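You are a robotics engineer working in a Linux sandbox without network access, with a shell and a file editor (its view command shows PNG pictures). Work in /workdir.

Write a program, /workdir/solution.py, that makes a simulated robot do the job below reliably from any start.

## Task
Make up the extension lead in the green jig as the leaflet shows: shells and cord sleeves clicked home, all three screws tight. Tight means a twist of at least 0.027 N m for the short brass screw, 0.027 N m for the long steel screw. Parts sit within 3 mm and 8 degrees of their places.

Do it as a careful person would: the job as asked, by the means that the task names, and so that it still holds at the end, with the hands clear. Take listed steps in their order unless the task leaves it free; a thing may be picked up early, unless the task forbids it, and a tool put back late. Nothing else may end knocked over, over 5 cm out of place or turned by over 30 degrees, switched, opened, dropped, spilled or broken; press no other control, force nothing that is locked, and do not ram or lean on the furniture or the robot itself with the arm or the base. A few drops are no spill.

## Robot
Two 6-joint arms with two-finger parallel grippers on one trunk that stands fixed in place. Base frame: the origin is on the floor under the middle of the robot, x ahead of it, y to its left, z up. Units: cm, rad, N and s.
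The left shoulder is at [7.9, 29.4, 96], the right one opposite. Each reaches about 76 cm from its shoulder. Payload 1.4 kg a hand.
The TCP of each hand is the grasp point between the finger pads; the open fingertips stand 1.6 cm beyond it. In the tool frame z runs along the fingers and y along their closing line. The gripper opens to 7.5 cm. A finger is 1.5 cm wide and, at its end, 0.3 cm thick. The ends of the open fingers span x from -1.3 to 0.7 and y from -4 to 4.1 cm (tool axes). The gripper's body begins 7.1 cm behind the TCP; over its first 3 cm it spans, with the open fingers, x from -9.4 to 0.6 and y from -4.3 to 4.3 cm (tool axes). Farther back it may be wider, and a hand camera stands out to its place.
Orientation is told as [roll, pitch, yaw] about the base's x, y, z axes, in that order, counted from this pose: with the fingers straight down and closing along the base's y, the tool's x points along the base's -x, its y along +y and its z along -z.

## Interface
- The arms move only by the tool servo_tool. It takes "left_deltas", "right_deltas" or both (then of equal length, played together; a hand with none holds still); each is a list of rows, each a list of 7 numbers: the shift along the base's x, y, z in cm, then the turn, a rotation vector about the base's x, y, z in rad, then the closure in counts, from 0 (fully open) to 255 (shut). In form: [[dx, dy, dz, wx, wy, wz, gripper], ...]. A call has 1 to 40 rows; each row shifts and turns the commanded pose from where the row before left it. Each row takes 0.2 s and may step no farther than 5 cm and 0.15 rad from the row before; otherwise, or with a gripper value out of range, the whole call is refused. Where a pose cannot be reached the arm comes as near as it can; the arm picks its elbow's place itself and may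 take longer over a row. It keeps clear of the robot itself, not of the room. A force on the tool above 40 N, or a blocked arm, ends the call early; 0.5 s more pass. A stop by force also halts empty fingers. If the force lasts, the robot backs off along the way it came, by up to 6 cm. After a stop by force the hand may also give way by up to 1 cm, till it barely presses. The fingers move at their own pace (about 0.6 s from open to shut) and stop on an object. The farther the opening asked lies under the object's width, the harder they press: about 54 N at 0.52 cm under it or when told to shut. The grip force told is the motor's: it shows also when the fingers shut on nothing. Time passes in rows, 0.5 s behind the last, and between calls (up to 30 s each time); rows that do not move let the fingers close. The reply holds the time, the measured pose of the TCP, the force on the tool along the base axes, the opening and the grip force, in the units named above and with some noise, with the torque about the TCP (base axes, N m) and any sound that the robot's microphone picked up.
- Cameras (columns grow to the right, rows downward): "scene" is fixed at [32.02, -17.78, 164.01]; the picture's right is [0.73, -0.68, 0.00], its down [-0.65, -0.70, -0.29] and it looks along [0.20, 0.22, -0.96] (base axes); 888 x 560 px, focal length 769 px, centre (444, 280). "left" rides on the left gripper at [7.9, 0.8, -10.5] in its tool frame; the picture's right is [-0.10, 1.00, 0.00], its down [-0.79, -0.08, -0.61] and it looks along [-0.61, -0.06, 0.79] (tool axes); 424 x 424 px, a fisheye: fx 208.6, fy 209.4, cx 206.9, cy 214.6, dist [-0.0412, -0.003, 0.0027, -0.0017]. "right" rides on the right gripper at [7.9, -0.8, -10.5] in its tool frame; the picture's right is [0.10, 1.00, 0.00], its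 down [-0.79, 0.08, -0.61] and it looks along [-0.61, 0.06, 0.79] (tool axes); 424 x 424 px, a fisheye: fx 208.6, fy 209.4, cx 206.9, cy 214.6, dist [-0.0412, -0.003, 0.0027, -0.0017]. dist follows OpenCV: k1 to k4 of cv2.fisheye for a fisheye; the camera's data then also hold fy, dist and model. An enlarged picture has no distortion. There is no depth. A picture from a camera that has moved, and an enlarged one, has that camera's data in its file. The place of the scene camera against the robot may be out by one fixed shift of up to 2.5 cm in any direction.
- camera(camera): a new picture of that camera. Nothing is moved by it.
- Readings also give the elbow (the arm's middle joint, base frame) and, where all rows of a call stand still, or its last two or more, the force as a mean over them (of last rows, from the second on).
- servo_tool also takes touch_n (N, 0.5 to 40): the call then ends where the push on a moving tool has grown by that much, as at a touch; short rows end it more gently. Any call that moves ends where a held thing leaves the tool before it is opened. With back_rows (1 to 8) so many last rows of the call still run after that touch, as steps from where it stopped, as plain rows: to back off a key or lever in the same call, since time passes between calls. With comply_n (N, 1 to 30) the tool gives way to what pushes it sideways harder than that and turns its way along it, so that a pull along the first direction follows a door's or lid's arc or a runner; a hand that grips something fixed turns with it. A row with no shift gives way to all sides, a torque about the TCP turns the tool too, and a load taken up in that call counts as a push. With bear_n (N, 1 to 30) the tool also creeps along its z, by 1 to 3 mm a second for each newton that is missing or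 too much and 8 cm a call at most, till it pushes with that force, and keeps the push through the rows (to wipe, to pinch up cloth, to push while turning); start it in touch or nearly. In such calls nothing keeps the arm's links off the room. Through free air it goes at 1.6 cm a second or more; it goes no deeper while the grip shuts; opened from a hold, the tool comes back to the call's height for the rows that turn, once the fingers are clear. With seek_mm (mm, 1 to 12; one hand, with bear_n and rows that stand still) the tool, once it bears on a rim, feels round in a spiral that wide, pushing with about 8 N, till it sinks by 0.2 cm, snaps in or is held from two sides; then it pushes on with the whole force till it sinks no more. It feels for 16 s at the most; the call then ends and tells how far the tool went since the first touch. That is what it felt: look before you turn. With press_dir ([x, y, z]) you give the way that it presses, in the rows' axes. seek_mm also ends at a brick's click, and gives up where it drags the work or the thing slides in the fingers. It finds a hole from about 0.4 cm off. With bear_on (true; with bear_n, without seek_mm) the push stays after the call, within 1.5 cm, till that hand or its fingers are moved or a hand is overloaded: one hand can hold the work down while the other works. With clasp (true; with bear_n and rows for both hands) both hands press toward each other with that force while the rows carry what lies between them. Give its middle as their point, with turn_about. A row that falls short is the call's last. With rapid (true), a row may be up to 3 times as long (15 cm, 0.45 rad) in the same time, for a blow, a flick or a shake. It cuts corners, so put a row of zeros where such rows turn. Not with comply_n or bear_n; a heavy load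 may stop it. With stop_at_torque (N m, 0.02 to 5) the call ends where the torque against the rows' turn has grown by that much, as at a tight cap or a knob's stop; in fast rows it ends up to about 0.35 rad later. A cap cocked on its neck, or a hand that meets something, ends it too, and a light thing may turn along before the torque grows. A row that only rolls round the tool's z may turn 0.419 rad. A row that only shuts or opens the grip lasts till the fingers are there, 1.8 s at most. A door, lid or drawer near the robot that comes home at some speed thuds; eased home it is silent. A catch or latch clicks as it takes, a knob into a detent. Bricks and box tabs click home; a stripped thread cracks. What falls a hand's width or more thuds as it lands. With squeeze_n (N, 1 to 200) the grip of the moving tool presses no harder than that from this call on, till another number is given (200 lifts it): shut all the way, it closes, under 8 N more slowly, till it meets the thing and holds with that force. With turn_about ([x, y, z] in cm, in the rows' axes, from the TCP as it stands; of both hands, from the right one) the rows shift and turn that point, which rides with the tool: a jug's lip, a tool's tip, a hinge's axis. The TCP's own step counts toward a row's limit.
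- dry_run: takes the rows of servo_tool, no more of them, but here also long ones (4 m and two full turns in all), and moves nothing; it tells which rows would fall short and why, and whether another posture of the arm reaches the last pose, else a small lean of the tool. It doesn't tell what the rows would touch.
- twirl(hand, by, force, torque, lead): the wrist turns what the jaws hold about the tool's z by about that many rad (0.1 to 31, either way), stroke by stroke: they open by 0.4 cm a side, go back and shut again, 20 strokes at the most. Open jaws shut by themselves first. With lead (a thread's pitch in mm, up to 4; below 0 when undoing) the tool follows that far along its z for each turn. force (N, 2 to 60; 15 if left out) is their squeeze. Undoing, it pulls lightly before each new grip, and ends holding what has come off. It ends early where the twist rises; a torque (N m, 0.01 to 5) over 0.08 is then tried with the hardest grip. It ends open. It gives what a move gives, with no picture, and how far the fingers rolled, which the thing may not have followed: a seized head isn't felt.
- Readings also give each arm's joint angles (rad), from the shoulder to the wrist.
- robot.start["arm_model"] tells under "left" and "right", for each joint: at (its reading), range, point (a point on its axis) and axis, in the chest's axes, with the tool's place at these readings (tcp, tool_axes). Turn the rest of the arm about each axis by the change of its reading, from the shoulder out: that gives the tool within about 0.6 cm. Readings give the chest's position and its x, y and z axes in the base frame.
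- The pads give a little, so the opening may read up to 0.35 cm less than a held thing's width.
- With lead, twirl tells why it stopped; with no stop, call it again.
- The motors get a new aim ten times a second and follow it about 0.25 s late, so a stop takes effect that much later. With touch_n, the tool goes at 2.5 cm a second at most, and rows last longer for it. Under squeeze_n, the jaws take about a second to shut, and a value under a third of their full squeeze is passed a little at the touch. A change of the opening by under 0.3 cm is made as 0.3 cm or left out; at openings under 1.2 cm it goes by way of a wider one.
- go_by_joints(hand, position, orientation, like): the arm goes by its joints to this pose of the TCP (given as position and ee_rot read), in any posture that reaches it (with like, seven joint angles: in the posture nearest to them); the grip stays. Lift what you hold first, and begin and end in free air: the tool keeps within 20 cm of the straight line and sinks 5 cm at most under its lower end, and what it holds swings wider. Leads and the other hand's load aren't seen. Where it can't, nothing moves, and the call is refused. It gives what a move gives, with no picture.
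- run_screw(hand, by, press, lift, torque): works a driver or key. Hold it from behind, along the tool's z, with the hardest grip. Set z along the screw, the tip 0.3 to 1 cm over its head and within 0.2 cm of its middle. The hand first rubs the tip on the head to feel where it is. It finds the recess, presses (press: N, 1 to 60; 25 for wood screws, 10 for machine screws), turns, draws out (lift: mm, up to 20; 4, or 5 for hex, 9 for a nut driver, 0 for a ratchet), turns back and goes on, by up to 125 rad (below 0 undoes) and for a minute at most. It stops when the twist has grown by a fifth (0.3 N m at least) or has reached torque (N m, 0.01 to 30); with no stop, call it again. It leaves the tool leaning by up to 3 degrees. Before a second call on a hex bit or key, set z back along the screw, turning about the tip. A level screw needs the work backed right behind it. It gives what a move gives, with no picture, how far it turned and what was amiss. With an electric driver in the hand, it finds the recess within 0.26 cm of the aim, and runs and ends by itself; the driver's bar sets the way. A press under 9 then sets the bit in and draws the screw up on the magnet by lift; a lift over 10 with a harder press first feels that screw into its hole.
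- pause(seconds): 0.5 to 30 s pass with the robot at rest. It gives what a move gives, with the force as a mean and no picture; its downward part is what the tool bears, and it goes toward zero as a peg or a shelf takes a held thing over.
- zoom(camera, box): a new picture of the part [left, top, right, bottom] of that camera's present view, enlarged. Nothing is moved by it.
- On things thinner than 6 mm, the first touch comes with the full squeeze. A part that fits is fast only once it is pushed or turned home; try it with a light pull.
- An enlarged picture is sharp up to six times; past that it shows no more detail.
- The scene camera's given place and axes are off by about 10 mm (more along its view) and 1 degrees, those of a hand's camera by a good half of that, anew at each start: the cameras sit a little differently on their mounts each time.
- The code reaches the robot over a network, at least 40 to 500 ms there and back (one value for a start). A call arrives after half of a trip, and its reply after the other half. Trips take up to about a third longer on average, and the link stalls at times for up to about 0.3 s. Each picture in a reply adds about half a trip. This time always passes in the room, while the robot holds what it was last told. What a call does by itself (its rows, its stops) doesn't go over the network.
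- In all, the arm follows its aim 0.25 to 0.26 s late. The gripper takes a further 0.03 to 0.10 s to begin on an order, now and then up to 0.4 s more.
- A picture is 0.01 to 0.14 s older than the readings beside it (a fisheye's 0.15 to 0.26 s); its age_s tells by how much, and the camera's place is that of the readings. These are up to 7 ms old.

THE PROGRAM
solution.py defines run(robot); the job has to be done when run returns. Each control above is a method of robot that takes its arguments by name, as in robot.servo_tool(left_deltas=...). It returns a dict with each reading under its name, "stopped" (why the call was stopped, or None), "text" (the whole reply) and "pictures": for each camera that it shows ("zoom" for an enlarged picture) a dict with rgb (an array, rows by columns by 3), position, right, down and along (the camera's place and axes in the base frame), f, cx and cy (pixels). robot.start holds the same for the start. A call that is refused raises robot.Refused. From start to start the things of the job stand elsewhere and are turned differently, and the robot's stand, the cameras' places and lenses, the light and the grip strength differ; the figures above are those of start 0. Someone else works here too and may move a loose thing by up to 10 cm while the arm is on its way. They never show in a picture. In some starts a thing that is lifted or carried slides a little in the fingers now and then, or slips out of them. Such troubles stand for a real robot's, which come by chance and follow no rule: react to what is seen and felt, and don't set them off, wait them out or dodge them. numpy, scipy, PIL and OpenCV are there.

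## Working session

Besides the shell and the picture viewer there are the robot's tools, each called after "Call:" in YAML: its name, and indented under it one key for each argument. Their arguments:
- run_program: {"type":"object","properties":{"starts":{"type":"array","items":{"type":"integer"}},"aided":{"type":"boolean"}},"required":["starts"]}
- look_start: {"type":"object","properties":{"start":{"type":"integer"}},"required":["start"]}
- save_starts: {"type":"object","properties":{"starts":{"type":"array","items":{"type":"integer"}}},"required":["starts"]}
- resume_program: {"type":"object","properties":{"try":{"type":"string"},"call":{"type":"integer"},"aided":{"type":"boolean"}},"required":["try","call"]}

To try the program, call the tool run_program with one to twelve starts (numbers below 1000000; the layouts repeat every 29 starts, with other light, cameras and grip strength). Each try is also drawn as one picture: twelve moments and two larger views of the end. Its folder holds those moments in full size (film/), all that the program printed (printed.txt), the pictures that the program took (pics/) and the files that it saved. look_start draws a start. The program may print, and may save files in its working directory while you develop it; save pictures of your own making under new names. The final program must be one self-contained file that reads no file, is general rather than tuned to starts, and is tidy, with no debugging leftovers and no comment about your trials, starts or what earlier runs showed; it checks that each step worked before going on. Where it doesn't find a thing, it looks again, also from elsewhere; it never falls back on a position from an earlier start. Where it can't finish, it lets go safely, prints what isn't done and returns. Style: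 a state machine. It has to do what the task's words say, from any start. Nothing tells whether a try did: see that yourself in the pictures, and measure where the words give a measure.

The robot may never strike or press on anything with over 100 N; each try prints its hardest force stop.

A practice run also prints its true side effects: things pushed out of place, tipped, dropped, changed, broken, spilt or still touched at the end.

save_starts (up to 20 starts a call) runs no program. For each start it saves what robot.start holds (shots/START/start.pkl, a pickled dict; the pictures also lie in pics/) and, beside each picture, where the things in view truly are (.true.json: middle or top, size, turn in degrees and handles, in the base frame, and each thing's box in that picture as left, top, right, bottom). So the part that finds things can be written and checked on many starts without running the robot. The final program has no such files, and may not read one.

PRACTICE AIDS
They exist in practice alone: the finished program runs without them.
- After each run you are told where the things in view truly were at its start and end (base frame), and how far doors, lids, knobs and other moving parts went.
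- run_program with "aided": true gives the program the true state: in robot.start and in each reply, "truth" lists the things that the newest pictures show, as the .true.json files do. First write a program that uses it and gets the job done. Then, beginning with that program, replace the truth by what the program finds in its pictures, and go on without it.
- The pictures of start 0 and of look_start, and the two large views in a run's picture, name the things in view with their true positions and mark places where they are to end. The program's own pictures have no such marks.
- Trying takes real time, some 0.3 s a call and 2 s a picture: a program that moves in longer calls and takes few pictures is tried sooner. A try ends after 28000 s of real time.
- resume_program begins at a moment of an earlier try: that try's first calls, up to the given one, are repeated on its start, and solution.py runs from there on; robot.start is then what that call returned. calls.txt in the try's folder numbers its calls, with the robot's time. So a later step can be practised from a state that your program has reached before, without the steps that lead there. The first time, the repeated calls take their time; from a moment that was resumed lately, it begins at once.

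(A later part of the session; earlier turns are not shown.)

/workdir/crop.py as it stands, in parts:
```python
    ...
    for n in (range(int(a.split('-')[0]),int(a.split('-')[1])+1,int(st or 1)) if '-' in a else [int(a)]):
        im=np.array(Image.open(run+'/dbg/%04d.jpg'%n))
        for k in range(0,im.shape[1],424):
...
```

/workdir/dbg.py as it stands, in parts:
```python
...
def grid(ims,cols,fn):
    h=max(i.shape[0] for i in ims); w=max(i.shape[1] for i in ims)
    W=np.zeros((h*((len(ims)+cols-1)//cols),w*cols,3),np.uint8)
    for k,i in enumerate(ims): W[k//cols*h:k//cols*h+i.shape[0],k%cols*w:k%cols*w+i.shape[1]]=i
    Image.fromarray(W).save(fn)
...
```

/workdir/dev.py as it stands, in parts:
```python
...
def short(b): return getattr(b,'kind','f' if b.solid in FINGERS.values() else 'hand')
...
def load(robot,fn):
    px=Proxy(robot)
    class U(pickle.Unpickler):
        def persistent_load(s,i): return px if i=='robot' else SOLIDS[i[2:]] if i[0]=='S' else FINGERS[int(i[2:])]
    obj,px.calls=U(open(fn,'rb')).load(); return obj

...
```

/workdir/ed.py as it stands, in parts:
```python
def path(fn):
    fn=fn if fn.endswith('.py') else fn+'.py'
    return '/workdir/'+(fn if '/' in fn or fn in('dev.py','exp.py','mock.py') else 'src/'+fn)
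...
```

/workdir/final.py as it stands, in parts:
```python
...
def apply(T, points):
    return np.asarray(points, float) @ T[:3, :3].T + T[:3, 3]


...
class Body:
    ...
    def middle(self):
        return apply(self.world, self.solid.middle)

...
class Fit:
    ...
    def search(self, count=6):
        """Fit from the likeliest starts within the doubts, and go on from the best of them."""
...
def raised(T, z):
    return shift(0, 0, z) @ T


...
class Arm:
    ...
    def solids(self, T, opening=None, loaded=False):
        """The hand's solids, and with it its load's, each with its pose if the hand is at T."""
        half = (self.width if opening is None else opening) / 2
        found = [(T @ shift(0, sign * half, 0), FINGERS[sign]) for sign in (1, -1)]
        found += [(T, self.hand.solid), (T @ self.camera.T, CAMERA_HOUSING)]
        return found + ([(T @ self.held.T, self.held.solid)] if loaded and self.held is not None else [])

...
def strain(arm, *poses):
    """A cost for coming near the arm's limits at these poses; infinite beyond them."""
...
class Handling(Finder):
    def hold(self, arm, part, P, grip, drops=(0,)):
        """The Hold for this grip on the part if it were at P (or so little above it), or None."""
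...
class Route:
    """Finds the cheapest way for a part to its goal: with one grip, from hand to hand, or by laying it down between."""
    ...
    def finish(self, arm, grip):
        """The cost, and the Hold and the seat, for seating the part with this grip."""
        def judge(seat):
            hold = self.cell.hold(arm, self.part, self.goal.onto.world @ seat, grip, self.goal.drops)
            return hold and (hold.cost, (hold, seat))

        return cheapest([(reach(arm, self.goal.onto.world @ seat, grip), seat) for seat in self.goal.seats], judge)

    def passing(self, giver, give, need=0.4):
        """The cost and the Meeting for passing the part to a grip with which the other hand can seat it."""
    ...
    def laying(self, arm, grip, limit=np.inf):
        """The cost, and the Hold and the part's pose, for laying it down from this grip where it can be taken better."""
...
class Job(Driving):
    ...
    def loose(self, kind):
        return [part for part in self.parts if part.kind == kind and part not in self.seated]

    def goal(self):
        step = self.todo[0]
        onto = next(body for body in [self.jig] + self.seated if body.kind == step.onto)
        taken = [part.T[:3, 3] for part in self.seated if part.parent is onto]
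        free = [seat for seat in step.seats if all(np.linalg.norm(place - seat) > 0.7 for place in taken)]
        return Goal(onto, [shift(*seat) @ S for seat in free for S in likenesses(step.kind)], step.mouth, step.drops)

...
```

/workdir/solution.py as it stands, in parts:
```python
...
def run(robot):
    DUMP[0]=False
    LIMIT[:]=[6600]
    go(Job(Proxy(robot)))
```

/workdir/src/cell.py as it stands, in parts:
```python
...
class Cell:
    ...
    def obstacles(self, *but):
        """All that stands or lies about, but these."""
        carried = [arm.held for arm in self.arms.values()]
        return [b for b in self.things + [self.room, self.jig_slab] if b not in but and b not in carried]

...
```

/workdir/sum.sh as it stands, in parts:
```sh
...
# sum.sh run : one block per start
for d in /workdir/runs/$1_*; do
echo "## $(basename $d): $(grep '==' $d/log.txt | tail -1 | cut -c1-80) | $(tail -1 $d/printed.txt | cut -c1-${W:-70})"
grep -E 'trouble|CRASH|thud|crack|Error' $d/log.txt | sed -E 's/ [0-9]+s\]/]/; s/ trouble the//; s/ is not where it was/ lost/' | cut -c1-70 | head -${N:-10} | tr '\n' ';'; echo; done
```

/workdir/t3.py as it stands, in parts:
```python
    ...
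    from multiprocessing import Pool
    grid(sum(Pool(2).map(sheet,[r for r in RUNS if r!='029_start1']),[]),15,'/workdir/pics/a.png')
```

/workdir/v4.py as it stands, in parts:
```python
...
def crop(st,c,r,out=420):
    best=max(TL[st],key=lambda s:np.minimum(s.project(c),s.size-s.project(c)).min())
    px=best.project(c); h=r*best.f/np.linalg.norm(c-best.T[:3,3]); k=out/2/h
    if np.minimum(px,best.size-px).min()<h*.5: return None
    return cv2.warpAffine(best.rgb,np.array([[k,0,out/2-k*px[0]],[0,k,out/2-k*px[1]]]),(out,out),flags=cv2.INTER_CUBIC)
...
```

```bash
cd /workdir; cat > sh2.py <<'E'
"""sh2.py cols run:call-call[:crop] ... : overlays of the looks in those call ranges -> pics/a.png"""
import sys,glob,re
from dbg import *
cols=int(sys.argv[1]); ims=[]
for a in sys.argv[2:]:
    run,rng,*crop=a.split(':'); d=glob.glob('/workdir/runs/'+run.replace('_','_start'))[-1]; lo,hi=map(int,(rng+'-'+rng).split('-')[:2])
    for l in open(d+'/log.txt'):
        m=re.match(r'\[(\d+) \d+s\] \w+ #(\d+)',l)
        if m and lo<=int(m[1])<=hi and os.path.exists(d+'/dbg/%04d.jpg'%int(m[2])):
            im=np.array(Image.open(d+'/dbg/%04d.jpg'%int(m[2])))
            new=[im[:,k:k+424] for k in range(0,im.shape[1],424)] if im.shape[0]==424 else [cv2.resize(im[:,164:724],(424,424),interpolation=cv2.INTER_AREA)]
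            if crop: c=int(crop[0]); new=[cv2.resize(x[c:-c,c:-c],(424,424),interpolation=cv2.INTER_CUBIC) for x in new]
            for x in new: x=x.copy(); cv2.putText(x,'%s c%s'%(run,m[1]),(4,418),0,.5,(255,255,255),1); ims.append(x)
grid(ims,cols,'/workdir/pics/a.png'); print(len(ims))
E
sed -i 's/^import sys,glob,re/import sys,glob,re,os/' sh2.py; python3 sh2.py 4 071_31:350-367:40 071_35:325-340:40 071_40:440-456:40; sed -n '/^def plug_lower/,/^def driver/p' src/parts.py
```

```text
8
def plug_lower():
    h = 0.68
    pieces = plug_slab(0.15)
    for (x0, y0), (x1, y1) in zip(PLUG_OUTLINE[:-1], PLUG_OUTLINE[1:]):
        pieces += mirrored(prism([(x0, y0), (x1, y1), (x1, y1 - 0.14), (x0, y0 - 0.14)], 0, h))
    pieces += [box(-1.85, -1.66, -0.74, 0.74, 0, h), box(-1.85, -1.66, -1.35, 1.35, 0, 0.49), box(1.16, 1.52, -0.8, 0.8, 0, 0.5),
               box(1.67, 1.85, -0.88, 0.88, 0, 0.5), lathe([(0.05, 0.38), (h, 0.38)], PLUG_SCREW, 0, 16)]
    pieces += mirrored(box(-1.85, -1.66, 1.17, 1.38, 0, h), box(-1.75, -0.76, 0.56, 0.66, 0, h), box(-0.75, -0.67, 0.65, 1.3, 0, 0.48),
                       box(1.16, 1.52, 0.3, 0.8, 0, h), box(1.67, 1.85, 0.3, 0.88, 0, h))
    return Solid(pieces, 0.07, [ring(PLUG_SCREW, 0, h, 0.16, 12)])


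def sleeve(bends, end):
    lead = [(-1.05, 0.1)] + bends
    return Solid([rounded(0, 1.8, -0.44, 0.44, -0.45, 0.45, 0.04), box(-1.07, 0.1, -0.25, 0.25, -0.1, 0.14)]
                 + mirrored(*wire(lead, 0.1), *wire([bends[-1], (end, POLE_Y)], 0.06)), 0.07)


def prong():
    pin = lathe([(-1.35, 0.1), (-1.2, 0.2), (0.68, 0.2)], 0.15, 0, 16)[:, ::-1]
    foot = np.vstack([box(0.63, 1.35, -0.25, 0.25, -0.25, -0.02), box(0.7, 1.28, -0.18, 0.18, -0.35, -0.02)])
    return Solid([pin, box(0.63, 0.97, -0.24, 0.24, -0.05, 0.35), foot], 0.05)


def rail():
    strip = np.vstack([box(-3.7, 3.7, -0.24, 0.24, -0.43, -0.27), box(-3.6, 3.6, -0.14, 0.14, -0.55, -0.27)])
    clips = mirrored(*[box(x - 0.4, x + 0.4, 0.16, 0.21, -0.3, 0.56) for x in (-2.8, 0, 2.8)])
    return Solid([strip, box(-3.18, 3.18, -0.03, 0.03, -0.3, 0.33)] + clips, 0.08)


def screw(length):
    """Its origin is the top of the head, and z points from the tip to the head."""
    return Solid([lathe([(-0.255, 0.272), (0, 0.272)], sides=16),
                  lathe([(-length, 0.04), (0.17 - length, 0.145), (-0.1, 0.145)], sides=12)], 0.04)


def driver():
```

View /workdir/pics/a.png

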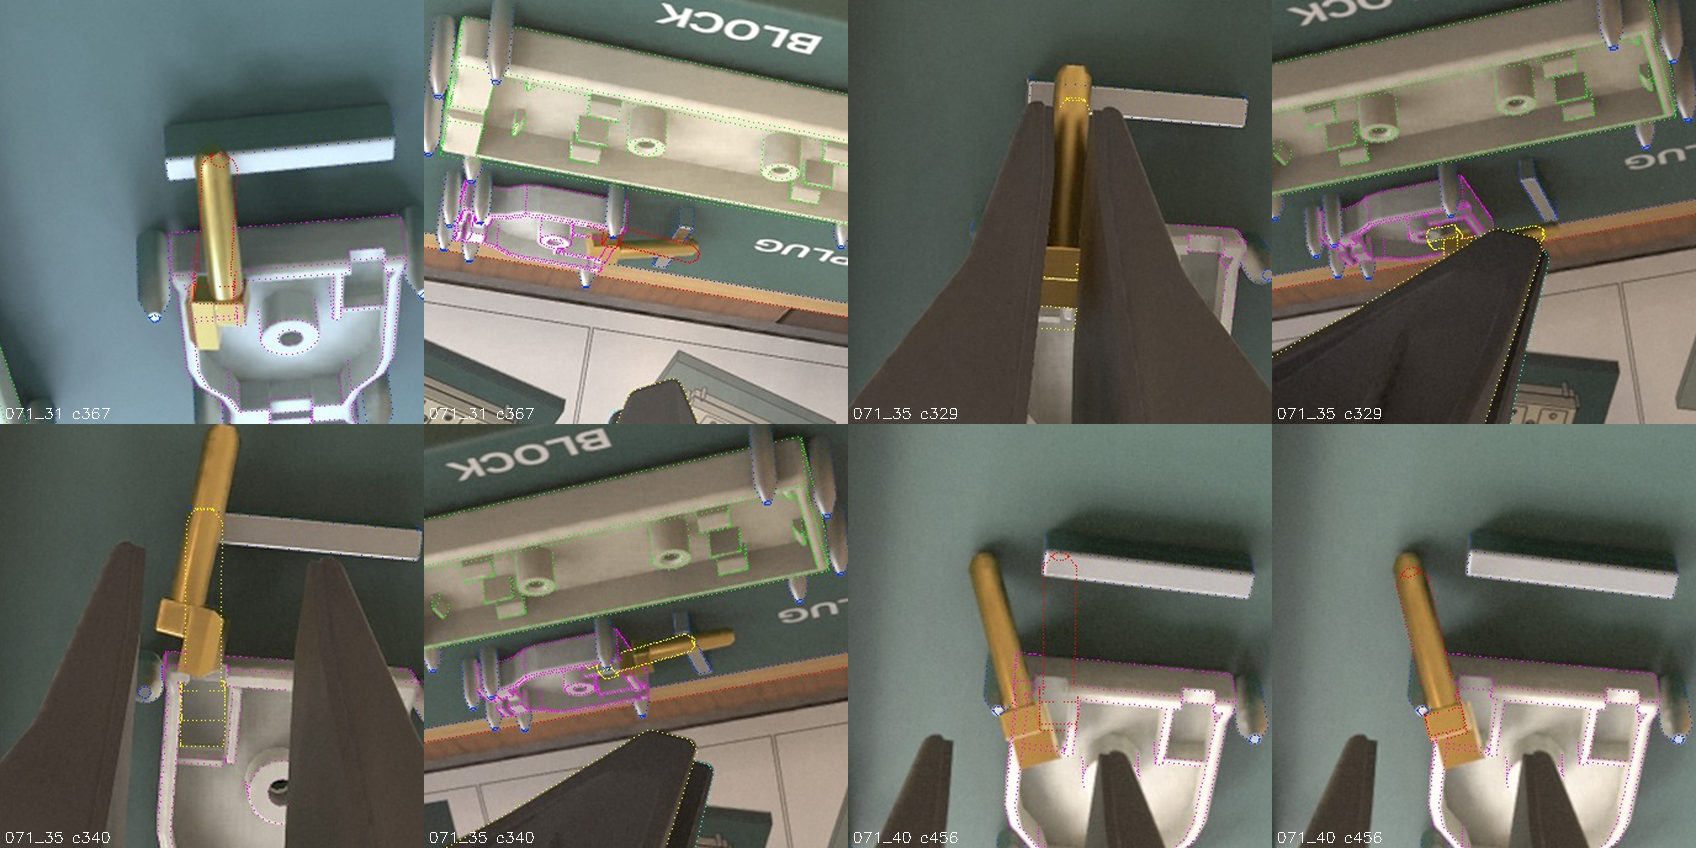

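```bash
cd /workdir; sed -n 141,422p src/fit.py
```

```text
def adjoint(T):
    """Takes a small motion told in the frame T to the same motion told in T's parent."""
    R, (x, y, z) = T[:3, :3], T[:3, 3]
    return np.block([[R, np.array([[0, -z, y], [z, 0, -x], [-y, x, 0]]) @ R], [np.zeros((3, 3)), R]])


class Body:
    """A rigid thing: its pose on a parent (or the board), and the doubt about it in its own axes."""

    def __init__(self, T, solid=None, parent=None):
        self.T, self.solid, self.parent = T, solid, parent
        self.cov = np.zeros((6, 6))

    @property
    def world(self):
        return self.T if self.parent is None else self.parent.world @ self.T

    def line(self):
        return [self] + ([] if self.parent is None else self.parent.line())

    def doubt(self, spread, frame=None, anew=False):
        """Widen the doubt by these spreads (cm, rad) along the axes of a frame on the board."""
        A = np.diag(spread) if frame is None else adjoint(inv(self.world) @ frame) * spread
        self.cov = A @ A.T + (0 if anew else self.cov)
        return self

    @property
    def middle(self):
        return apply(self.world, self.solid.middle)

    def attach(self, parent):
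        self.T = self.world if parent is None else inv(parent.world) @ self.world
        self.parent = parent


class Shot:
    """An undistorted picture, taken by a camera body (x right, y down, z ahead)."""

    def __init__(self, picture, camera):
        self.rgb, self.camera = picture["rgb"], camera
        self.f, self.c = picture["f"], np.array([picture["cx"], picture["cy"]]) - 0.5
        self.size = np.array(self.rgb.shape[1::-1])
        self.image = cv2.GaussianBlur(self.rgb.astype(np.float32), (0, 0), 0.7)

    def project(self, points):
        p = apply(inv(self.camera.world), points)
        return self.f * p[..., :2] / np.maximum(p[..., 2:], 1e-3) + self.c

    def rays(self, pixels):
        d = (np.asarray(pixels, float) - self.c) / self.f
        return np.concatenate([d, np.ones(d.shape[:-1] + (1,))], -1) @ self.camera.world[:3, :3].T

    def on_level(self, pixels, z):
        d, eye = self.rays(pixels), self.camera.world[:3, 3]
        return eye + d * (z - eye[2]) / d[..., 2:]

    def inside(self, pixels, margin=0):
        return ((pixels >= margin) & (pixels <= self.size - 1 - margin)).all(-1)

    def sample(self, pixels, image=None):
        m = np.asarray(pixels, np.float32)
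        image = self.image if image is None else image
        return cv2.remap(image, m[..., 0], m[..., 1], cv2.INTER_LINEAR, borderMode=cv2.BORDER_REPLICATE)

    def shows(self, points, screens, owner=None):
        """Which of the points (of the owner) lie in the picture with none of the screens before them."""
        index = np.flatnonzero(self.inside(self.project(points), 3))
        for screen in screens:
            if len(index):
                back, grow = inv(screen.world), screen.solid.halo if owner is None or owner.solid.halo < 0 else -0.012
                index = index[~screen.solid.hides(apply(back, self.camera.world[:3, 3]), apply(back, points[index]), grow)]
        return np.isin(np.arange(len(points)), index)


def chroma(rgb):
    """Redness and yellowness, as logarithms of ratios, so that shade does not change them."""
    return -np.diff(np.log(np.asarray(rgb, np.float32) + 12), axis=-1)


def camera_pose(picture):
    u, _, v = np.linalg.svd(np.array([picture[k] for k in ("right", "down", "along")], float).T)
    return pose(u @ v, picture["position"])


# ---------------------------------------------------------------- fitting bodies to pictures

EDGE_CONTRAST, CHANCE = 5.0, 0.25


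class Edges:
    """The edge points of a body that should show in a picture."""

    def __init__(self, shot, body, screens, limit=600):
        self.shot, self.body = shot, body
        solid, T = body.solid, body.world
        index = solid.facing(apply(inv(T), shot.camera.world[:3, 3]))
        index = index[shot.inside(shot.project(apply(T, solid.points[index])), 3)]
        if len(index) > 2 * limit:
            index = index[np.linspace(0, len(index) - 1, 2 * limit).astype(int)]
        others = [s for s in screens if s is not body and s.solid is not None]
        index = index[shot.shows(apply(T, solid.points[index]), [body] + others, body)]
        self.points = solid.points[index]
        world = apply(T, self.points)
        self.pixels = shot.project(world)
        t = shot.project(world + 0.01 * solid.tangents[index] @ T[:3, :3].T) - self.pixels
        length = np.linalg.norm(t, axis=1) + 1e-12
        self.normals = np.c_[-t[:, 1], t[:, 0]] / length[:, None]
        self.weights = solid.weights[index] * solid.step * length / 0.01

    def probe(self, reach):
        """Along each normal: the offsets of the picture's edges that cross it, and their strength."""
        s = np.arange(-reach - 2, reach + 3, dtype=float)
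        line = self.pixels[:, None] + s[None, :, None] * self.normals[:, None]
        side = np.c_[self.normals[:, 1], -self.normals[:, 0]][:, None]
        a, b, c = (self.shot.sample(line + k * side) for k in (-1.5, 0, 1.5))
        mean = (a + b + c) / 3
        g = np.linalg.norm(mean[:, 2:] - mean[:, :-2], axis=2) / 2
        along = np.linalg.norm(c - a, axis=2)[:, 2:-2] / 3
        left, mid, right = g[:, :-2], g[:, 1:-1], g[:, 2:]
        peak = (mid > left) & (mid >= right) & self.shot.inside(line[:, 2:-2], 1)
        self.offsets = s[2:-2] + np.where(peak, 0.5 * (left - right) / np.minimum(left - 2 * mid + right, -1e-6), 0)
        self.strength = peak * mid ** 2 / (mid ** 2 + EDGE_CONTRAST ** 2 + 4 * along ** 2)

    def misses(self, width):
        """How far each point lies from those edges now, and how hard each of them pulls."""
        moved = self.shot.project(apply(self.body.world, self.points)) - self.pixels
        miss = self.offsets - (moved * self.normals).sum(1)[:, None]
        return miss, self.strength * np.exp(-0.5 * (miss / width) ** 2)

    def rates(self, frame):
        """Pixels that each point moves along its normal for a small motion of it with the frame."""
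        camera, world = self.shot.camera.world, apply(self.body.world, self.points)
        p, n = apply(inv(camera), world), self.normals
        g = np.c_[n, -(n * p[:, :2]).sum(1) / p[:, 2]] * (self.shot.f / p[:, 2:]) @ camera[:3, :3].T
        return np.c_[g @ frame[:3, :3], np.cross(world - frame[:3, 3], g) @ frame[:3, :3]]


class Fit:
    """Moves the free bodies, each within its doubt, till the seen bodies' edges lie on the pictures'.

    A view is a picture, the bodies to be seen in it, and those that may stand before them.
    """

    def __init__(self, views, free):
        self.views, self.free = views, free
        self.start = [b.T for b in free]
        self.roots = []
        for body in free:
            values, vectors = np.linalg.eigh(body.cov)
            self.roots.append(vectors * np.sqrt(np.maximum(values, 0)))
        self.u = np.zeros(6 * len(free))
        self.tally = []

    def set(self, u):
        self.u = u
        for k, body in enumerate(self.free):
            body.T = self.start[k] @ motion(self.roots[k] @ u[6 * k:6 * k + 6])

    def adopt(self):
        """Go on from where the free bodies have been put meanwhile."""
        moves = [twist(inv(start) @ body.T) for start, body in zip(self.start, self.free)]
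        self.set(np.concatenate([np.linalg.lstsq(root, move, rcond=1e-5)[0] for root, move in zip(self.roots, moves)]))
        return self

    def edges(self, limit=600):
        every = (Edges(shot, body, screens, limit) for shot, seen, screens in self.views for body in seen)
        return [e for e in every if e.weights.sum() > 12]

    def jacobian(self, e):
        J = np.zeros((len(e.points), len(self.u)))
        for k, body in enumerate(self.free):
            sign = (body in e.body.line()) - (body in e.shot.camera.line())
            if sign:
                J[:, 6 * k:6 * k + 6] = sign * e.rates(body.world) @ self.roots[k]
        return J

    def solve(self, widths=(5, 3, 1.8, 1.0), limit=600):
        self.H = np.eye(len(self.u))
        for width in widths:
            edges = self.edges(limit)
            for e in edges:
                e.probe(int(2.5 * width + 2))
            rates = [self.jacobian(e) for e in edges]
            for _ in range(5):
                self.H, b = np.eye(len(self.u)), -self.u
                for e, J in zip(edges, rates):
                    miss, pull = e.misses(width)
                    w = e.weights / (pull.sum(1) + 0.25) / (8 + e.weights.sum() / 80) / max(0.5 * width, 0.6) ** 2
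                    self.H += J.T @ (J * (w * pull.sum(1))[:, None])
                    b = b + J.T @ (w * (pull * miss).sum(1))
                self.set(self.u + 1.3 * np.linalg.solve(self.H, b))
        self.tally = [(e.body, e.shot, e.weights @ e.misses(widths[-1])[1].max(1), e.weights.sum()) for e in edges]
        return self

    def lengths(self, body=None, shot=None):
        """How much of the edges (pixels; of one body, in one picture, or all) was found, and how much should show."""
        rows = [row[2:] for row in self.tally if body in (None, row[0]) and shot in (None, row[1])]
        return np.sum(rows + [(0, 1e-9)], axis=0)

    def share(self, body=None, shot=None):
        return np.divide(*self.lengths(body, shot))

    def evidence(self, body=None):
        """How much likelier (as a logarithm) the pictures are with the bodies there than without."""
        return sum(2.5 * (found - CHANCE * length) / (8 + length / 80) for seen, _, found, length in self.tally if body in (None, seen))

    def keep(self):
        """Narrow the doubts by what the pictures told."""
        C = np.linalg.inv(self.H)
        for k, body in enumerate(self.free):
            body.cov = self.roots[k] @ C[6 * k:6 * k + 6, 6 * k:6 * k + 6] @ self.roots[k].T
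        return self

    def undo(self):
        self.set(np.zeros(len(self.u)))

    def first_view(self):
        """The first picture's edge points: pixels, normals, weights, and their rates for the free bodies."""
        edges = [e for e in self.edges(250) if e.shot is self.views[0][0]]
        if not edges:
            return None
        pixels, normals, weights = (np.concatenate([getattr(e, k) for e in edges]) for k in ("pixels", "normals", "weights"))
        return pixels, normals, weights / weights.sum(), np.vstack([self.jacobian(e) for e in edges])

    def slides(self, maps, cell, steps):
        """Starts for the fit, with their scores, that slide the edges over the first picture onto like edges."""
        view = self.first_view()
        if view is None:
            return []
        pixels, normals, weights, J = view
        offsets = np.stack(np.meshgrid(steps, steps), -1)
        score = np.zeros(offsets.shape[:2], np.float32)
        bins = np.round(np.arctan2(normals[:, 1], normals[:, 0]) / np.pi * len(maps)).astype(int) % len(maps)
        for k, plane in enumerate(maps):
            if (bins == k).any():
                where = (pixels[bins == k][:, None] + offsets.reshape(1, -1, 2)).astype(np.float32)
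                values = cv2.remap(plane, where[..., 0], where[..., 1], cv2.INTER_LINEAR, borderValue=float(plane.mean()))
                score += (weights[bins == k] @ values).reshape(score.shape)
        peaks = np.argwhere(score >= cv2.dilate(score, np.ones((5, 5), np.uint8)))
        H = np.eye(len(self.u)) + J.T @ (J * weights[:, None]) * 20 / cell ** 2
        return [(score[p], self.u + np.linalg.solve(H, J.T @ (weights * (normals @ offsets[p])) * 20 / cell ** 2))
                for p in sorted(map(tuple, peaks), key=lambda p: -score[p])[:3]]

    def search(self, count=6):
        """Fit from the likeliest starts within the doubts, and go on from the best of them."""
        view, first = self.first_view(), self.u
        if view is None:
            return self.solve()
        _, normals, weights, J = view
        J, normals = J * np.sqrt(weights)[:, None], normals * np.sqrt(weights)[:, None]
        spread = np.linalg.norm(J, 2) * 1.4
        _, sizes, warps = np.linalg.svd(J - normals @ np.linalg.lstsq(normals, J, rcond=None)[0], full_matrices=False)
        cell = max(1.5, spread / 10, sizes[0] / 4)
        span = int(2.8 * spread / cell) + 3
        maps, steps = oriented_edges(self.views[0][0], cell), cell * np.arange(-span, span + 1)
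        levels = [np.linspace(-1.8, 1.8, 2 * n + 1) if n else [0] for n in np.minimum(sizes[:3] / cell * 0.8 + 0.3, (3, 2, 1)).astype(int)]
        starts = []
        for level in product(*levels):
            if np.linalg.norm(level) < 2.3:
                self.set(first + np.array(level) @ warps[:3])
                starts += self.slides(maps, cell, steps)
        widths, tried = [w for w in (12, 8, 5) if w < 2.2 * cell] + [3, 2], []
        for u in [first] + [u for _, u in sorted(starts, key=lambda s: 0.001 * s[1] @ s[1] - s[0])[:count]]:
            self.set(u)
            self.solve(widths, 200)
            tried.append((self.evidence() - 0.4 * self.u @ self.u, self.u))
        self.set(max(tried, key=lambda t: t[0])[1])
        return self.solve((2.5, 1.6, 1.0))


def oriented_edges(shot, blur, count=8):
    """For each of some directions: how much edge with that normal lies near each pixel."""
    gx, gy = (cv2.Sobel(shot.image, cv2.CV_32F, *d, ksize=3) / 8 for d in ((1, 0), (0, 1)))
    xx, xy, yy = (cv2.GaussianBlur((a * b).sum(2), (0, 0), 1.0) for a, b in ((gx, gx), (gx, gy), (gy, gy)))
    total = xx + yy + EDGE_CONTRAST ** 2
    maps = []
    for angle in np.arange(count) * 2 * np.pi / count:
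        match = np.maximum((xx - yy) * np.cos(angle) + 2 * xy * np.sin(angle), 0) / total
        plane = cv2.GaussianBlur((match ** 2).astype(np.float32), (0, 0), blur)
        maps.append(np.sqrt(plane))
    return maps
```

```bash
cd /workdir
for s in 33 38 36 41 35 31 40; do echo "## $s"; tail -150 runs/071_start$s/log.txt | grep -E 'route|shove|found' | sed -E 's/ +/ /g; s/\[ /[/g; s/ [0-9]+s\]/]/' | tail -5 | cut -c1-130; done; tail -12 runs/071_start32/log.txt | cut -c1-160; python3 sh2.py 4 071_33:410 071_38:368 071_36:1045 071_41:533 071_35:1310 071_31:482 071_40:900-982
```

```text
## 33
[398] found prong 27.483 0.731 [-21.358 -12.371 -0.727 1.328 0.987 1.047]
[398] route prong inf
[410] route prong inf
[423] route prong inf
[435] route prong inf
## 38
[354] route prong inf
[368] route prong inf
[382] route prong inf
[394] route prong inf
[406] route prong inf
## 36
[1033] route steel screw inf
[1045] route steel screw inf
[1057] route steel screw inf
[1069] route steel screw inf
[1081] route steel screw inf
## 41
[484] route prong inf
[484] shove prong [-1.75 0.007 0. ] left [-0.978 0.004 -0.208] [0.208 -0.001 -0.978]
[521] found prong 29.54 0.704 [-11.407 -11.024 -0.724 -0.271 2.129 -2.1 ]
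[521] route prong inf
[533] route prong inf
## 35
[1298] found steel screw 23.304 0.821 [3.406 -6.715 0.342 2.003 0.413 -2.263]
[1298] route steel screw inf
[1310] route steel screw inf
[1324] route steel screw inf
[1336] route steel screw inf
## 31
[430] shove prong [-0.055 1.749 0. ] right [0.913 0.029 -0.407] [-0.407 -0.013 -0.914]
[470] found prong 19.832 0.804 [-0.787 4.383 1.78 -1.398 0.82 -0.895]
[470] found prong 20.14 0.81 [-0.787 4.382 1.774 -1.397 0.819 -0.896]
[470] route prong inf
[482] route prong inf
## 40
[946] route prong inf
[946] shove prong [1.669 0.527 0. ] right [0.275 -0.871 -0.407] [-0.123 0.388 -0.914]
[982] found prong 19.853 0.703 [-5.843 1.358 1.724 1.565 0.169 0.288]
[982] found prong 26.648 0.826 [-5.823 1.283 1.703 1.544 0.251 0.283]
[982] route prong inf
    try: cell.run()
         ~~~~~~~~^^
  File "/workdir/src/job.py", line 41, in run
    self.state = getattr(self, "on_" + self.state.name.lower())()
                 ~~~~~~~~~~~~~~~~~~~~~~~~~~~~~~~~~~~~~~~~~~~~~~^^
  File "/workdir/src/job.py", line 98, in on_survey
    self.calibrate_fingers(arm)
    ~~~~~~~~~~~~~~~~~~~~~~^^^^^
  File "/workdir/src/cell.py", line 194, in calibrate_fingers
    T = next(T for T in poses if slack(arm.joints_for(T)) > 0.2)
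StopIteration

47
```

View /workdir/pics/a.png

```text
read_image /workdir/pics/a.png failed: ret.returncode=1, ret.stderr=b'convert: the picture is 1696x5088 pixels; each side may be at most 4096\n'
```

```bash
cd /workdir; cat off.sh; cat t6.py | head -20; cat src/hand.py; grep -n "^def rests" -A22 src/parts.py; sed -n '/^def slack/,/^def /p' src/kin.py | head -12; grep -n "Q_LOW\|Q_HIGH" src/kin.py | head -3
```

```text
#!/bin/bash
# off.sh script.py : run an offline script with its logs in runs_off
cd /workdir/runs_off; f=$1; shift; python3 /workdir/$f "$@"
# kinematic dry run of the job from a checkpoint: t6.py run cp [python]
from mock import *
run=sys.argv[1]; old=mock(run,sys.argv[2]); cell=Job.__new__(Job); cell.__dict__.update(old.__dict__); old.robot.r.cell=cell
for a in cell.arms.values(): a.__dict__.setdefault('clicks',0)
for p in cell.parts: p.__dict__.setdefault('turns',0.); p.snaps=2
for k,v in dict(berth=BERTH,grip=None,failed=None,jig_home=None,stowed=True,trouble=None,todo=list(LEAFLET),seated=[],tight=[],part=None,route=None,how=None,troubles=0,state=State.NEXT).items(): cell.__dict__.setdefault(k,v)
cell.todo=LEAFLET[len(cell.seated):]; cell.berth=BERTH
Driving.stands_firm=lambda s:True
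_roll=Arm.roll
Arm.roll=lambda s,a,*b,**k:(_roll(s,a,*b,**k),a<0 and cell.slack_screws[0].turns>5.5)[1]
Detecting.revisit=Detecting.seek=lambda s,p:None
LIMIT[:]=[600,"FIND"]
exec(sys.argv[3] if len(sys.argv)>3 else '')
go(cell)
print(os.popen("grep -E '%s' log.txt | grep -vE '== (CHECK|NEXT|ROUTE|SEAT|PICK)' | sed -E 's/ +/ /g' | cut -c1-130"%os.environ.get('P','==|route|step|trouble|shove|detour')).read())
from parts import *

# ---------------------------------------------------------------- the hand, in tool axes

TIP_Z, EDGE_X, OPEN = 1.6, 0.7, 7.5


def finger_pieces():
    """The finger on the +y side, with the inner face of its tip at y = 0."""
    def section(z, back, outer):
        inner = 0.046 * (TIP_Z - z)
        return [(EDGE_X, inner + 0.05, z), (EDGE_X - 0.05, inner, z), (EDGE_X, outer - 0.05, z), (EDGE_X - 0.05, outer, z),
                (back, inner, z), (back, outer * (1 if z > 0 else 0.85), z)]
    end = [(x, y, TIP_Z) for x in (0.54, -0.45) for y in (0.025, 0.277)]
    levels = [section(*s) for s in ((1.46, -0.6, 0.327), (-1.16, -3.05, 0.79), (-3.1, -4.68, 1.6), (-4.6, -6.85, 2.23), (-5.9, -9.6, 2.4))]
    return [np.array(end + levels[0] + levels[1])] + [np.array(a + b) for a, b in zip(levels[1:-1], levels[2:])]


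def finger(sign):
    pieces = [p * (1, sign, 1) for p in finger_pieces()]
    solid = Solid(pieces[:2], 0.12, plain=pieces[2:] + [box(-9.6, 0.8, 0, sign * 2.4, -7.1, -5.3)])
    solid.sharp[:], solid.halo = False, 0.04
    return solid


def palm(side):
    y = 0.8 * SIDES[side]
    return Solid([], plain=[box(-9.6, 0.8, -4.3, 4.3, -9.0, -6.2), lathe([(-26, 3.0), (-9, 3.0)], -TCP_OFFSET, 0, 8),
                            box(-9.4, -7, -1.5, 1.5, -11, -9), box(-2, 8.5, y - 0.5, y + 0.5, -12.7, -11.7)])


def camera_mount(side):
    s = SIDES[side]
    return camera_pose(dict(position=(7.9, 0.8 * s, -10.5), right=(-0.1 * s, 1, 0), down=(-0.79, -0.08 * s, -0.61),
                            along=(-0.61, -0.06 * s, 0.79)))


FINGERS = {sign: finger(sign) for sign in (1, -1)}
CAMERA_HOUSING = Solid([], plain=[box(-1.2, 1.2, -1.2, 1.2, -2.6, -0.2)])
154:def rests(kind):
155-    """The turns in which a part can lie on a level place."""
156-    return RESTS.get(kind, (np.eye(3),))
157-
158-
159-def lying(kind, R):
160-    """The pose of a part, turned like that, that lies on a level place with its middle over the origin."""
161-    solid = SOLIDS[kind]
162-    return pose(R, -np.r_[(R @ solid.middle)[:2], (solid.corners @ R[2]).min()])
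163-
164-
165-def spins(count):
166-    return [pose(rz(2 * np.pi * k / count)) for k in range(count)]
167-
168-
169-def likenesses(kind):
170-    """The turns that leave a part as it was."""
171-    return spins(2 if kind == "rail" else 8 if "screw" in kind and kind != "screwdriver" else 1)
def slack(q):
    """Distance (rad) of a posture from the nearest joint limit."""
    return -9.0 if q is None else float(min((q - Q_LOW).min(), (Q_HIGH - q).min()))


def read_joints(side, reply):
74:Q_LOW = np.array([-2.5, -1.5, 0.27, -1.536, -1.536, -2.059])
75:Q_HIGH = np.array([2.5, 2.05, 3.05, 1.536, 1.536, 2.059])
128:    return -9.0 if q is None else float(min((q - Q_LOW).min(), (Q_HIGH - q).min()))
```

```bash
cd /workdir; cat > cp.py <<'E'
"""offline: cell=cp('071_33',410) loads the checkpoint at or before that call"""
from exp import *
import re
class Dummy:
    start={}; Refused=Exception
def cp(run,call=10**6):
    d=glob.glob('/workdir/runs/'+run.replace('_','_start'))[-1]
    n=max(c for c in (int(re.search(r'cp_(\d+)',f)[1]) for f in glob.glob(d+'/cp_[0-9]*.pkl')) if c<=call)
    cell=load(Dummy(),d+'/cp_%d.pkl'%n)
    for k,v in DEFAULTS.items(): cell.__dict__.setdefault(k,v() if callable(v) else v)
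    return cell
DEFAULTS=dict(false_leads=list)
E
cat > t11.py <<'E'
from cp import *
from collections import Counter
for run,call in (('071_33',410),('071_38',368),('071_36',1045),('071_41',521),('071_35',1310),('071_31',470),('071_40',982)):
    cell=cp(run,call)
    for part in cell.loose(cell.wanted):
        P=part.world; c=Counter()
        for arm,grip in product(cell.arms.values(),GRIPS[part.kind]):
            if grip.T[:3,2]@P[2,:3]>-0.4: continue
            if strain(arm,P@grip.T,raised(P@grip.T,HOVER))==np.inf: c[arm.side[0]+'reach']+=1; continue
            T=raised(P@grip.T,0.08); near=[(gap(arm.solids(T,grip.width),[b],0.1),short(b) if hasattr(b,'kind') else 'room/slab') for b in cell.obstacles(part)]
            if min(near)[0]<0.05: c[arm.side[0]+' shut:'+min(near)[1]]+=1; continue
            h=cell.hold(arm,part,P,grip,PICK_DROPS); c[arm.side[0]+(' ok' if h else ' open')]+=1
        print(run,part.kind,part.middle.round(2),'x',P[:3,0].round(2),'z',P[:3,2].round(2),'robot',apply(inv(cell.arms['left'].base),part.middle).round(1),dict(c))
E
./off.sh t11.py
```

```text
071_33 prong [-21.43 -12.31  -0.73] x [0.26 0.97 0.02] z [ 0.97 -0.26 -0.  ] robot [30.6  4.5 72.3] {'lreach': 22, 'l shut:board': 7, 'l ok': 11, 'l shut:cream upper shell': 2, 'r shut:board': 12, 'rreach': 6, 'r shut:cream upper shell': 3, 'r ok': 21}
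071_38 prong [-7.91  9.04  0.24] x [-0.11 -0.98  0.16] z [-0.03  0.16  0.99] robot [62.8  6.4 72.4] {'lreach': 42, 'rreach': 42}
071_36 steel screw [-32.71 -10.    -0.77] x [ 0.25  0.28 -0.93] z [-0.6   0.8   0.08] robot [42.1 26.5 72.5] {'lreach': 2, 'l shut:room/slab': 1, 'rreach': 3}
071_41 prong [-11.41 -11.02  -0.72] x [-0.97 -0.22  0.03] z [ 0.22 -0.97 -0.02] robot [41.4 -0.2 72.2] {'lreach': 30, 'l shut:board': 12, 'r shut:board': 29, 'rreach': 13}
071_35 steel screw [ 4.25 -6.46  0.2 ] x [-0.15  0.14 -0.98] z [-0.96 -0.27  0.11] robot [46.7 -5.7 73.1] {'lreach': 3, 'rreach': 2, 'r shut:board': 1}
071_31 prong [-0.79  4.38  1.77] x [ 0.45 -0.89  0.04] z [0.89 0.45 0.02] robot [52.5 -1.6 74.6] {'lreach': 31, 'l shut:white lower shell': 4, 'l shut:jig': 7, 'rreach': 36, 'r shut:white lower shell': 2, 'r shut:jig': 4}
071_40 prong [-5.82  1.28  1.7 ] x [0.94 0.33 0.02] z [ 0.33 -0.94  0.01] robot [ 52.8 -12.2  74.4] {'lreach': 42, 'rreach': 35, 'r ok': 7}
```

```bash
cd /workdir; cat > t12.py <<'E'
from cp import *
for run,call in (('071_33',410),('071_40',982)):
    cell=cp(run,call); part=cell.loose(cell.wanted)[0]; r=Route(cell,part,cell.goal())
    print(run,[ (b.kind,tw(b.T)) for b in cell.seated][2:], tw(cell.jig.T))
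    fin=[(a.side[0],k,round(r.finish(a,g)[0],1),round(g.cost,1)) for a in cell.arms.values() for k,g in enumerate(GRIPS['prong']) if r.finish(a,g)[0]<np.inf]
    print('finish',fin)
    for a in cell.arms.values():
        hs=[(k,h) for k,g in enumerate(GRIPS['prong']) for h in [cell.hold(a,part,part.world,g,PICK_DROPS)] if h][:40:4]
        print(a.side,[(k,round(r.passing(a,h.grip)[0],1),round(r.laying(a,h.grip)[0],1)) for k,h in hs])
E
time ./off.sh t12.py; grep -n "RESTS" -A4 src/parts.py | head -8
```

```text
071_33 [('prong', array([-2.18, -0.96,  0.52,  0.86, -3.97,  0.62]))] [-0.07  0.02 -0.    0.    0.    0.07]
finish [('r', 0, np.float64(0.1), np.float64(0.0)), ('r', 1, np.float64(0.0), np.float64(0.1)), ('r', 2, np.float64(0.0), np.float64(0.0)), ('r', 3, np.float64(0.1), np.float64(0.4)), ('r', 4, np.float64(0.2), np.float64(0.2)), ('r', 7, np.float64(0.1), np.float64(0.0)), ('r', 8, np.float64(0.0), np.float64(0.1)), ('r', 9, np.float64(0.1), np.float64(0.0)), ('r', 10, np.float64(0.0), np.float64(0.4)), ('r', 11, np.float64(0.4), np.float64(0.2)), ('r', 12, np.float64(0.0), np.float64(0.7)), ('r', 13, np.float64(0.6), np.float64(0.4)), ('r', 28, np.float64(0.0), np.float64(0.0)), ('r', 29, np.float64(0.0), np.float64(0.1)), ('r', 30, np.float64(0.0), np.float64(0.0)), ('r', 31, np.float64(0.2), np.float64(0.4)), ('r', 32, np.float64(0.0), np.float64(0.2)), ('r', 34, np.float64(0.3), np.float64(0.4)), ('r', 35, np.float64(0.0), np.float64(0.0)), ('r', 36, np.float64(0.0), np.float64(0.1)), ('r', 37, np.float64(0.1), np.float64(0.0)), ('r', 38, np.float64(0.0), np.float64(0.4)), ('r', 39, np.float64(0.2), np.float64(0.2)), ('r', 40, np.float64(0.0), np.float64(0.7)), ('r', 41, np.float64(0.6), np.float64(0.4))]
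left [(119, inf, inf), (124, inf, inf), (150, inf, inf)]
right [(112, inf, inf), (118, inf, inf), (122, inf, inf), (142, inf, inf), (148, inf, inf), (152, inf, inf)]
071_40 [('prong', array([-2.24, -0.93,  0.54,  1.01, -4.12, -0.79]))] [ 0.04  0.04 -0.    0.   -0.   -0.02]
finish [('r', 0, np.float64(1.9), np.float64(0.0)), ('r', 2, np.float64(0.8), np.float64(0.0)), ('r', 4, np.float64(0.7), np.float64(0.2)), ('r', 10, np.float64(1.0), np.float64(0.4)), ('r', 12, np.float64(0.6), np.float64(0.7)), ('r', 30, np.float64(0.7), np.float64(0.0)), ('r', 32, np.float64(0.5), np.float64(0.2)), ('r', 34, np.float64(0.8), np.float64(0.4)), ('r', 38, np.float64(1.0), np.float64(0.4)), ('r', 40, np.float64(0.6), np.float64(0.7))]
left []
right [(113, inf, inf), (141, inf, inf)]
148:RESTS = {
149-    "prong": (ry(-0.16), SIDE, SIDE.T, OVER), "rail": (np.eye(3), SIDE, OVER), "cream upper shell": (np.eye(3), OVER),
150-    "steel screw": (ry(0.085 - np.pi / 2),), "brass screw": (ry(0.115 - np.pi / 2),),
151-}
152-
--
156:    return RESTS.get(kind, (np.eye(3),))
157-
real	0m8.039s
user	0m7.765s
sys	0m0.261s
```

```bash
cd /workdir
for s in 32 34 40; do echo "## $s"; grep -vE '\] (look|examined|closeups)' runs/071_start$s/log.txt | sed -E 's/ +/ /g; s/\[ /[/g; s/ [0-9]+s\]/]/; s/\|.*//' | head -22 | cut -c1-110; done; grep -h EXC runs/071_start{32,40}/trace.txt
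```

```text
## 32
[0] == SURVEY cream lower shell real 0 cpu 3
[7] camera #1 l 0.64/0.59/0.64 u2=3 f:0.57/480(27) f:0.73/432(38) f:0.55/519(27) f:0.62/536(34) f:0.62/383(28)
[11] board #2 l 0.64 u2=1 jig:0.59/487(29) 
[18] camera #3 r 0.62/0.56/0.74 u2=12 f:0.68/344(30) f:0.58/444(27) f:0.59/484(30) f:0.52/544(25) f:0.68/238(2
[22] board #4 r 0.67 u2=1 jig:0.74/671(50) 
[40] detour left 0.05 3 [1.5 10.103] [1.5 3.522]
[42] spotter 1.669
[49] spotter 1.796
[88] clues cream upper shell [(64, -20, 0), (56, -18, 0), (53, -16, 0), (51, -21, 0), (50, -19, 0), (43, -22, 
[100] found cream upper shell 82.619 1.0 [-20.542 0.481 0.068 -0.005 0.002 -0.004]
[100] clues rail [(67, -38, -9), (64, -29, 1), (63, -29, 1), (58, -39, -9), (40, -28, 1), (35, -39, -8)]
[107] trouble the arms are in each other's way
[107] == RECOVER cream lower shell real 493 cpu 80
[108] == SURVEY cream lower shell real 496 cpu 81
[115] camera #28 l 0.66/0.48/0.71 u2=2 f:0.65/444(33) f:0.67/440(34) f:0.47/507(20) f:0.48/525(21) f:0.75/345(
[119] board #29 l 0.48 u2=0 jig:0.45/650(20) 
[123] board #30 l 0.58 u2=0 jig:0.50/441(21) 
[130] camera #31 r 0.69/0.56/0.69 u2=12 f:0.78/458(44) f:0.60/463(29) f:0.57/565(30) f:0.54/477(25) f:0.56/360
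[134] board #32 r 0.51 u2=0 jig:0.60/798(39) 
[156] detour left 0.058 3 [1.5 10.045] [1.5 0.605]
[158] spotter 1.658
[161] CRASH Traceback (most recent call last):
## 34
[0] == SURVEY cream lower shell real 0 cpu 2
[7] camera #1 l 0.60/0.41/0.70 u2=1 f:0.53/458(23) f:0.67/431(34) f:0.39/530(12) f:0.44/536(18) f:0.68/366(31)
[21] trouble the left camera does not find the jig
[21] == RECOVER cream lower shell real 14 cpu 2
[21] == SURVEY cream lower shell real 14 cpu 2
[28] camera #2 l 0.65/0.43/0.70 u2=4 f:0.61/445(29) f:0.69/437(36) f:0.39/520(12) f:0.47/535(20) f:0.73/351(34
[34] board #3 l 0.29 u2=4 jig:0.33/720(9) 
[46] board #4 l 0.60 u2=1 jig:0.64/402(31) 
[53] camera #5 r 0.69/0.47/0.72 u2=4 f:0.75/375(37) f:0.64/470(33) f:0.47/498(19) f:0.47/439(18) f:0.65/290(25
[57] board #6 r 0.60 u2=1 jig:0.68/558(41) 
[77] spotter 1.621
[84] spotter 1.784
[128] clues cream upper shell [(76, -20, 0), (67, -20, 0), (45, -3, 12), (43, -20, 4), (43, -4, 12), (43, -19,
[141] found cream upper shell 74.689 1.0 [-20.495 0.503 0.004 -0.013 -0.005 0. ]
[141] clues rail [(22, -30, -11), (22, -29, -11), (21, -31, -11), (14, -14, -7), (13, -15, -7)]
[153] found rail 36.257 0.097 [-29.695 -11.782 -0.715 1.528 -0.061 -0.076]
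[165] found rail 0.0 0.032 [-14.14 -7.812 -0.26 0.551 1.902 1.902]
[177] found rail -5.23 0.03 [-15.357 -6.676 -0.24 0.409 1.751 2.009]
[177] clues prong [(47, -14, -7), (43, -15, -7), (32, -17, -12), (25, -31, -11), (25, -30, -11)]
[189] found prong 38.602 0.223 [-14.596 -7.68 0.241 -0.031 -0.177 -0.466]
[189] found prong 38.464 0.219 [-14.596 -7.68 0.249 -0.032 -0.178 -0.467]
[201] found prong 29.972 0.056 [-17.149 -12.359 -0.764 0.06 -0.173 1.01 ]
## 40
[0] == SURVEY cream lower shell real 0 cpu 3
[7] camera #1 l 0.56/0.43/0.67 u2=3 f:0.43/464(15) f:0.72/387(35) f:0.24/439(-1) f:0.59/506(30) f:0.59/372(25)
[11] board #2 l 0.57 u2=3 jig:0.57/564(30) 
[18] camera #3 r 0.72/0.54/0.72 u2=3 f:0.66/432(33) f:0.78/447(43) f:0.58/493(28) f:0.50/484(21) f:0.64/339(27
[22] board #4 r 0.58 u2=0 jig:0.67/487(37) 
[35] detour left 0.0 3 [1.5 28.974] [1.5 -2.09]
[36] trouble the arms are in each other's way
[36] == RECOVER cream lower shell real 175 cpu 32
[37] == SURVEY cream lower shell real 177 cpu 32
[44] camera #11 l 0.75/0.53/0.79 u2=5 f:0.67/448(34) f:0.84/454(49) f:0.50/449(20) f:0.56/552(29) f:0.79/349(3
[48] board #12 l 0.44 u2=1 jig:0.39/706(15) 
[52] board #13 l 0.20 u2=12 jig:0.25/715(-0) 
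[56] board #14 l 0.41 u2=1 jig:0.48/620(23) 
[60] board #15 l 0.44 u2=1 jig:0.46/827(24) 
[64] board #16 l 0.56 u2=0 jig:0.59/547(31) 
[71] camera #17 r 0.66/0.50/0.72 u2=3 f:0.66/437(33) f:0.67/459(35) f:0.51/541(24) f:0.50/532(22) f:0.64/335(2
[75] board #18 r 0.44 u2=0 jig:0.58/532(30) 
[79] board #19 r 0.56 u2=0 jig:0.67/631(42) 
[99] spotter 1.58
[106] spotter 1.891
[141] clues cream upper shell [(64, -40, -1), (58, -39, -2), (56, -40, 0), (56, -40, -1), (52, -38, -3), (51, 
[153] found cream upper shell 82.145 1.0 [-40.263 -0.961 -0.916 0.004 0. -1.068]
107 r EXC the arms are in each other's way [1.03 0.98 1.01 0.74 0.08 0.13]
36 l EXC the arms are in each other's way [-1.    1.17  0.77  0.77  0.77  1.01]
```

```bash
cd /workdir; ls runs/071_start34/pics | sed -n '1,40p' | tr '\n' ' '; python3 - <<'E'
from dbg import *
import glob
d='/workdir/runs/071_start34/'
fs=sorted(glob.glob(d+'pics/*.png'))
ims=[cv2.resize(np.array(Image.open(f).convert('RGB')),(212,212),interpolation=cv2.INTER_AREA) for f in fs[6:14]]
import re
ns=[int(m[1]) for l in open(d+'log.txt') for m in [re.search(r'(?:examined|board) #(\d+)',l)] if m]
ims+=[cv2.resize(np.array(Image.open(d+'dbg/%04d.jpg'%n))[:,k:k+424],(212,212),interpolation=cv2.INTER_AREA) for n,k in [(ns[0],0),(ns[1],0),(ns[2],0),(ns[4],0),(ns[4],424),(ns[7],0),(ns[7],424),(ns[7],848)]]
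grid(ims,8,'/workdir/pics/a.png')
E
```

```text
000_left.json 000_left.png 000_right.json 000_right.png 000_scene.json 000_scene.png 003_zoom.json 003_zoom.png 006_zoom.json 006_zoom.png 008_zoom.json 008_zoom.png 011_zoom.json 011_zoom.png 013_zoom.json 013_zoom.png 016_zoom.json 016_zoom.png 018_zoom.json 018_zoom.png 021_zoom.json 021_zoom.png 023_zoom.json 023_zoom.png 026_zoom.json 026_zoom.png 029_zoom.json 029_zoom.png 031_zoom.json 031_zoom.png 034_zoom.json 034_zoom.png 036_zoom.json 036_zoom.png 039_zoom.json 039_zoom.png 040_zoom.json 040_zoom.png 041_zoom.json 041_zoom.png 
```

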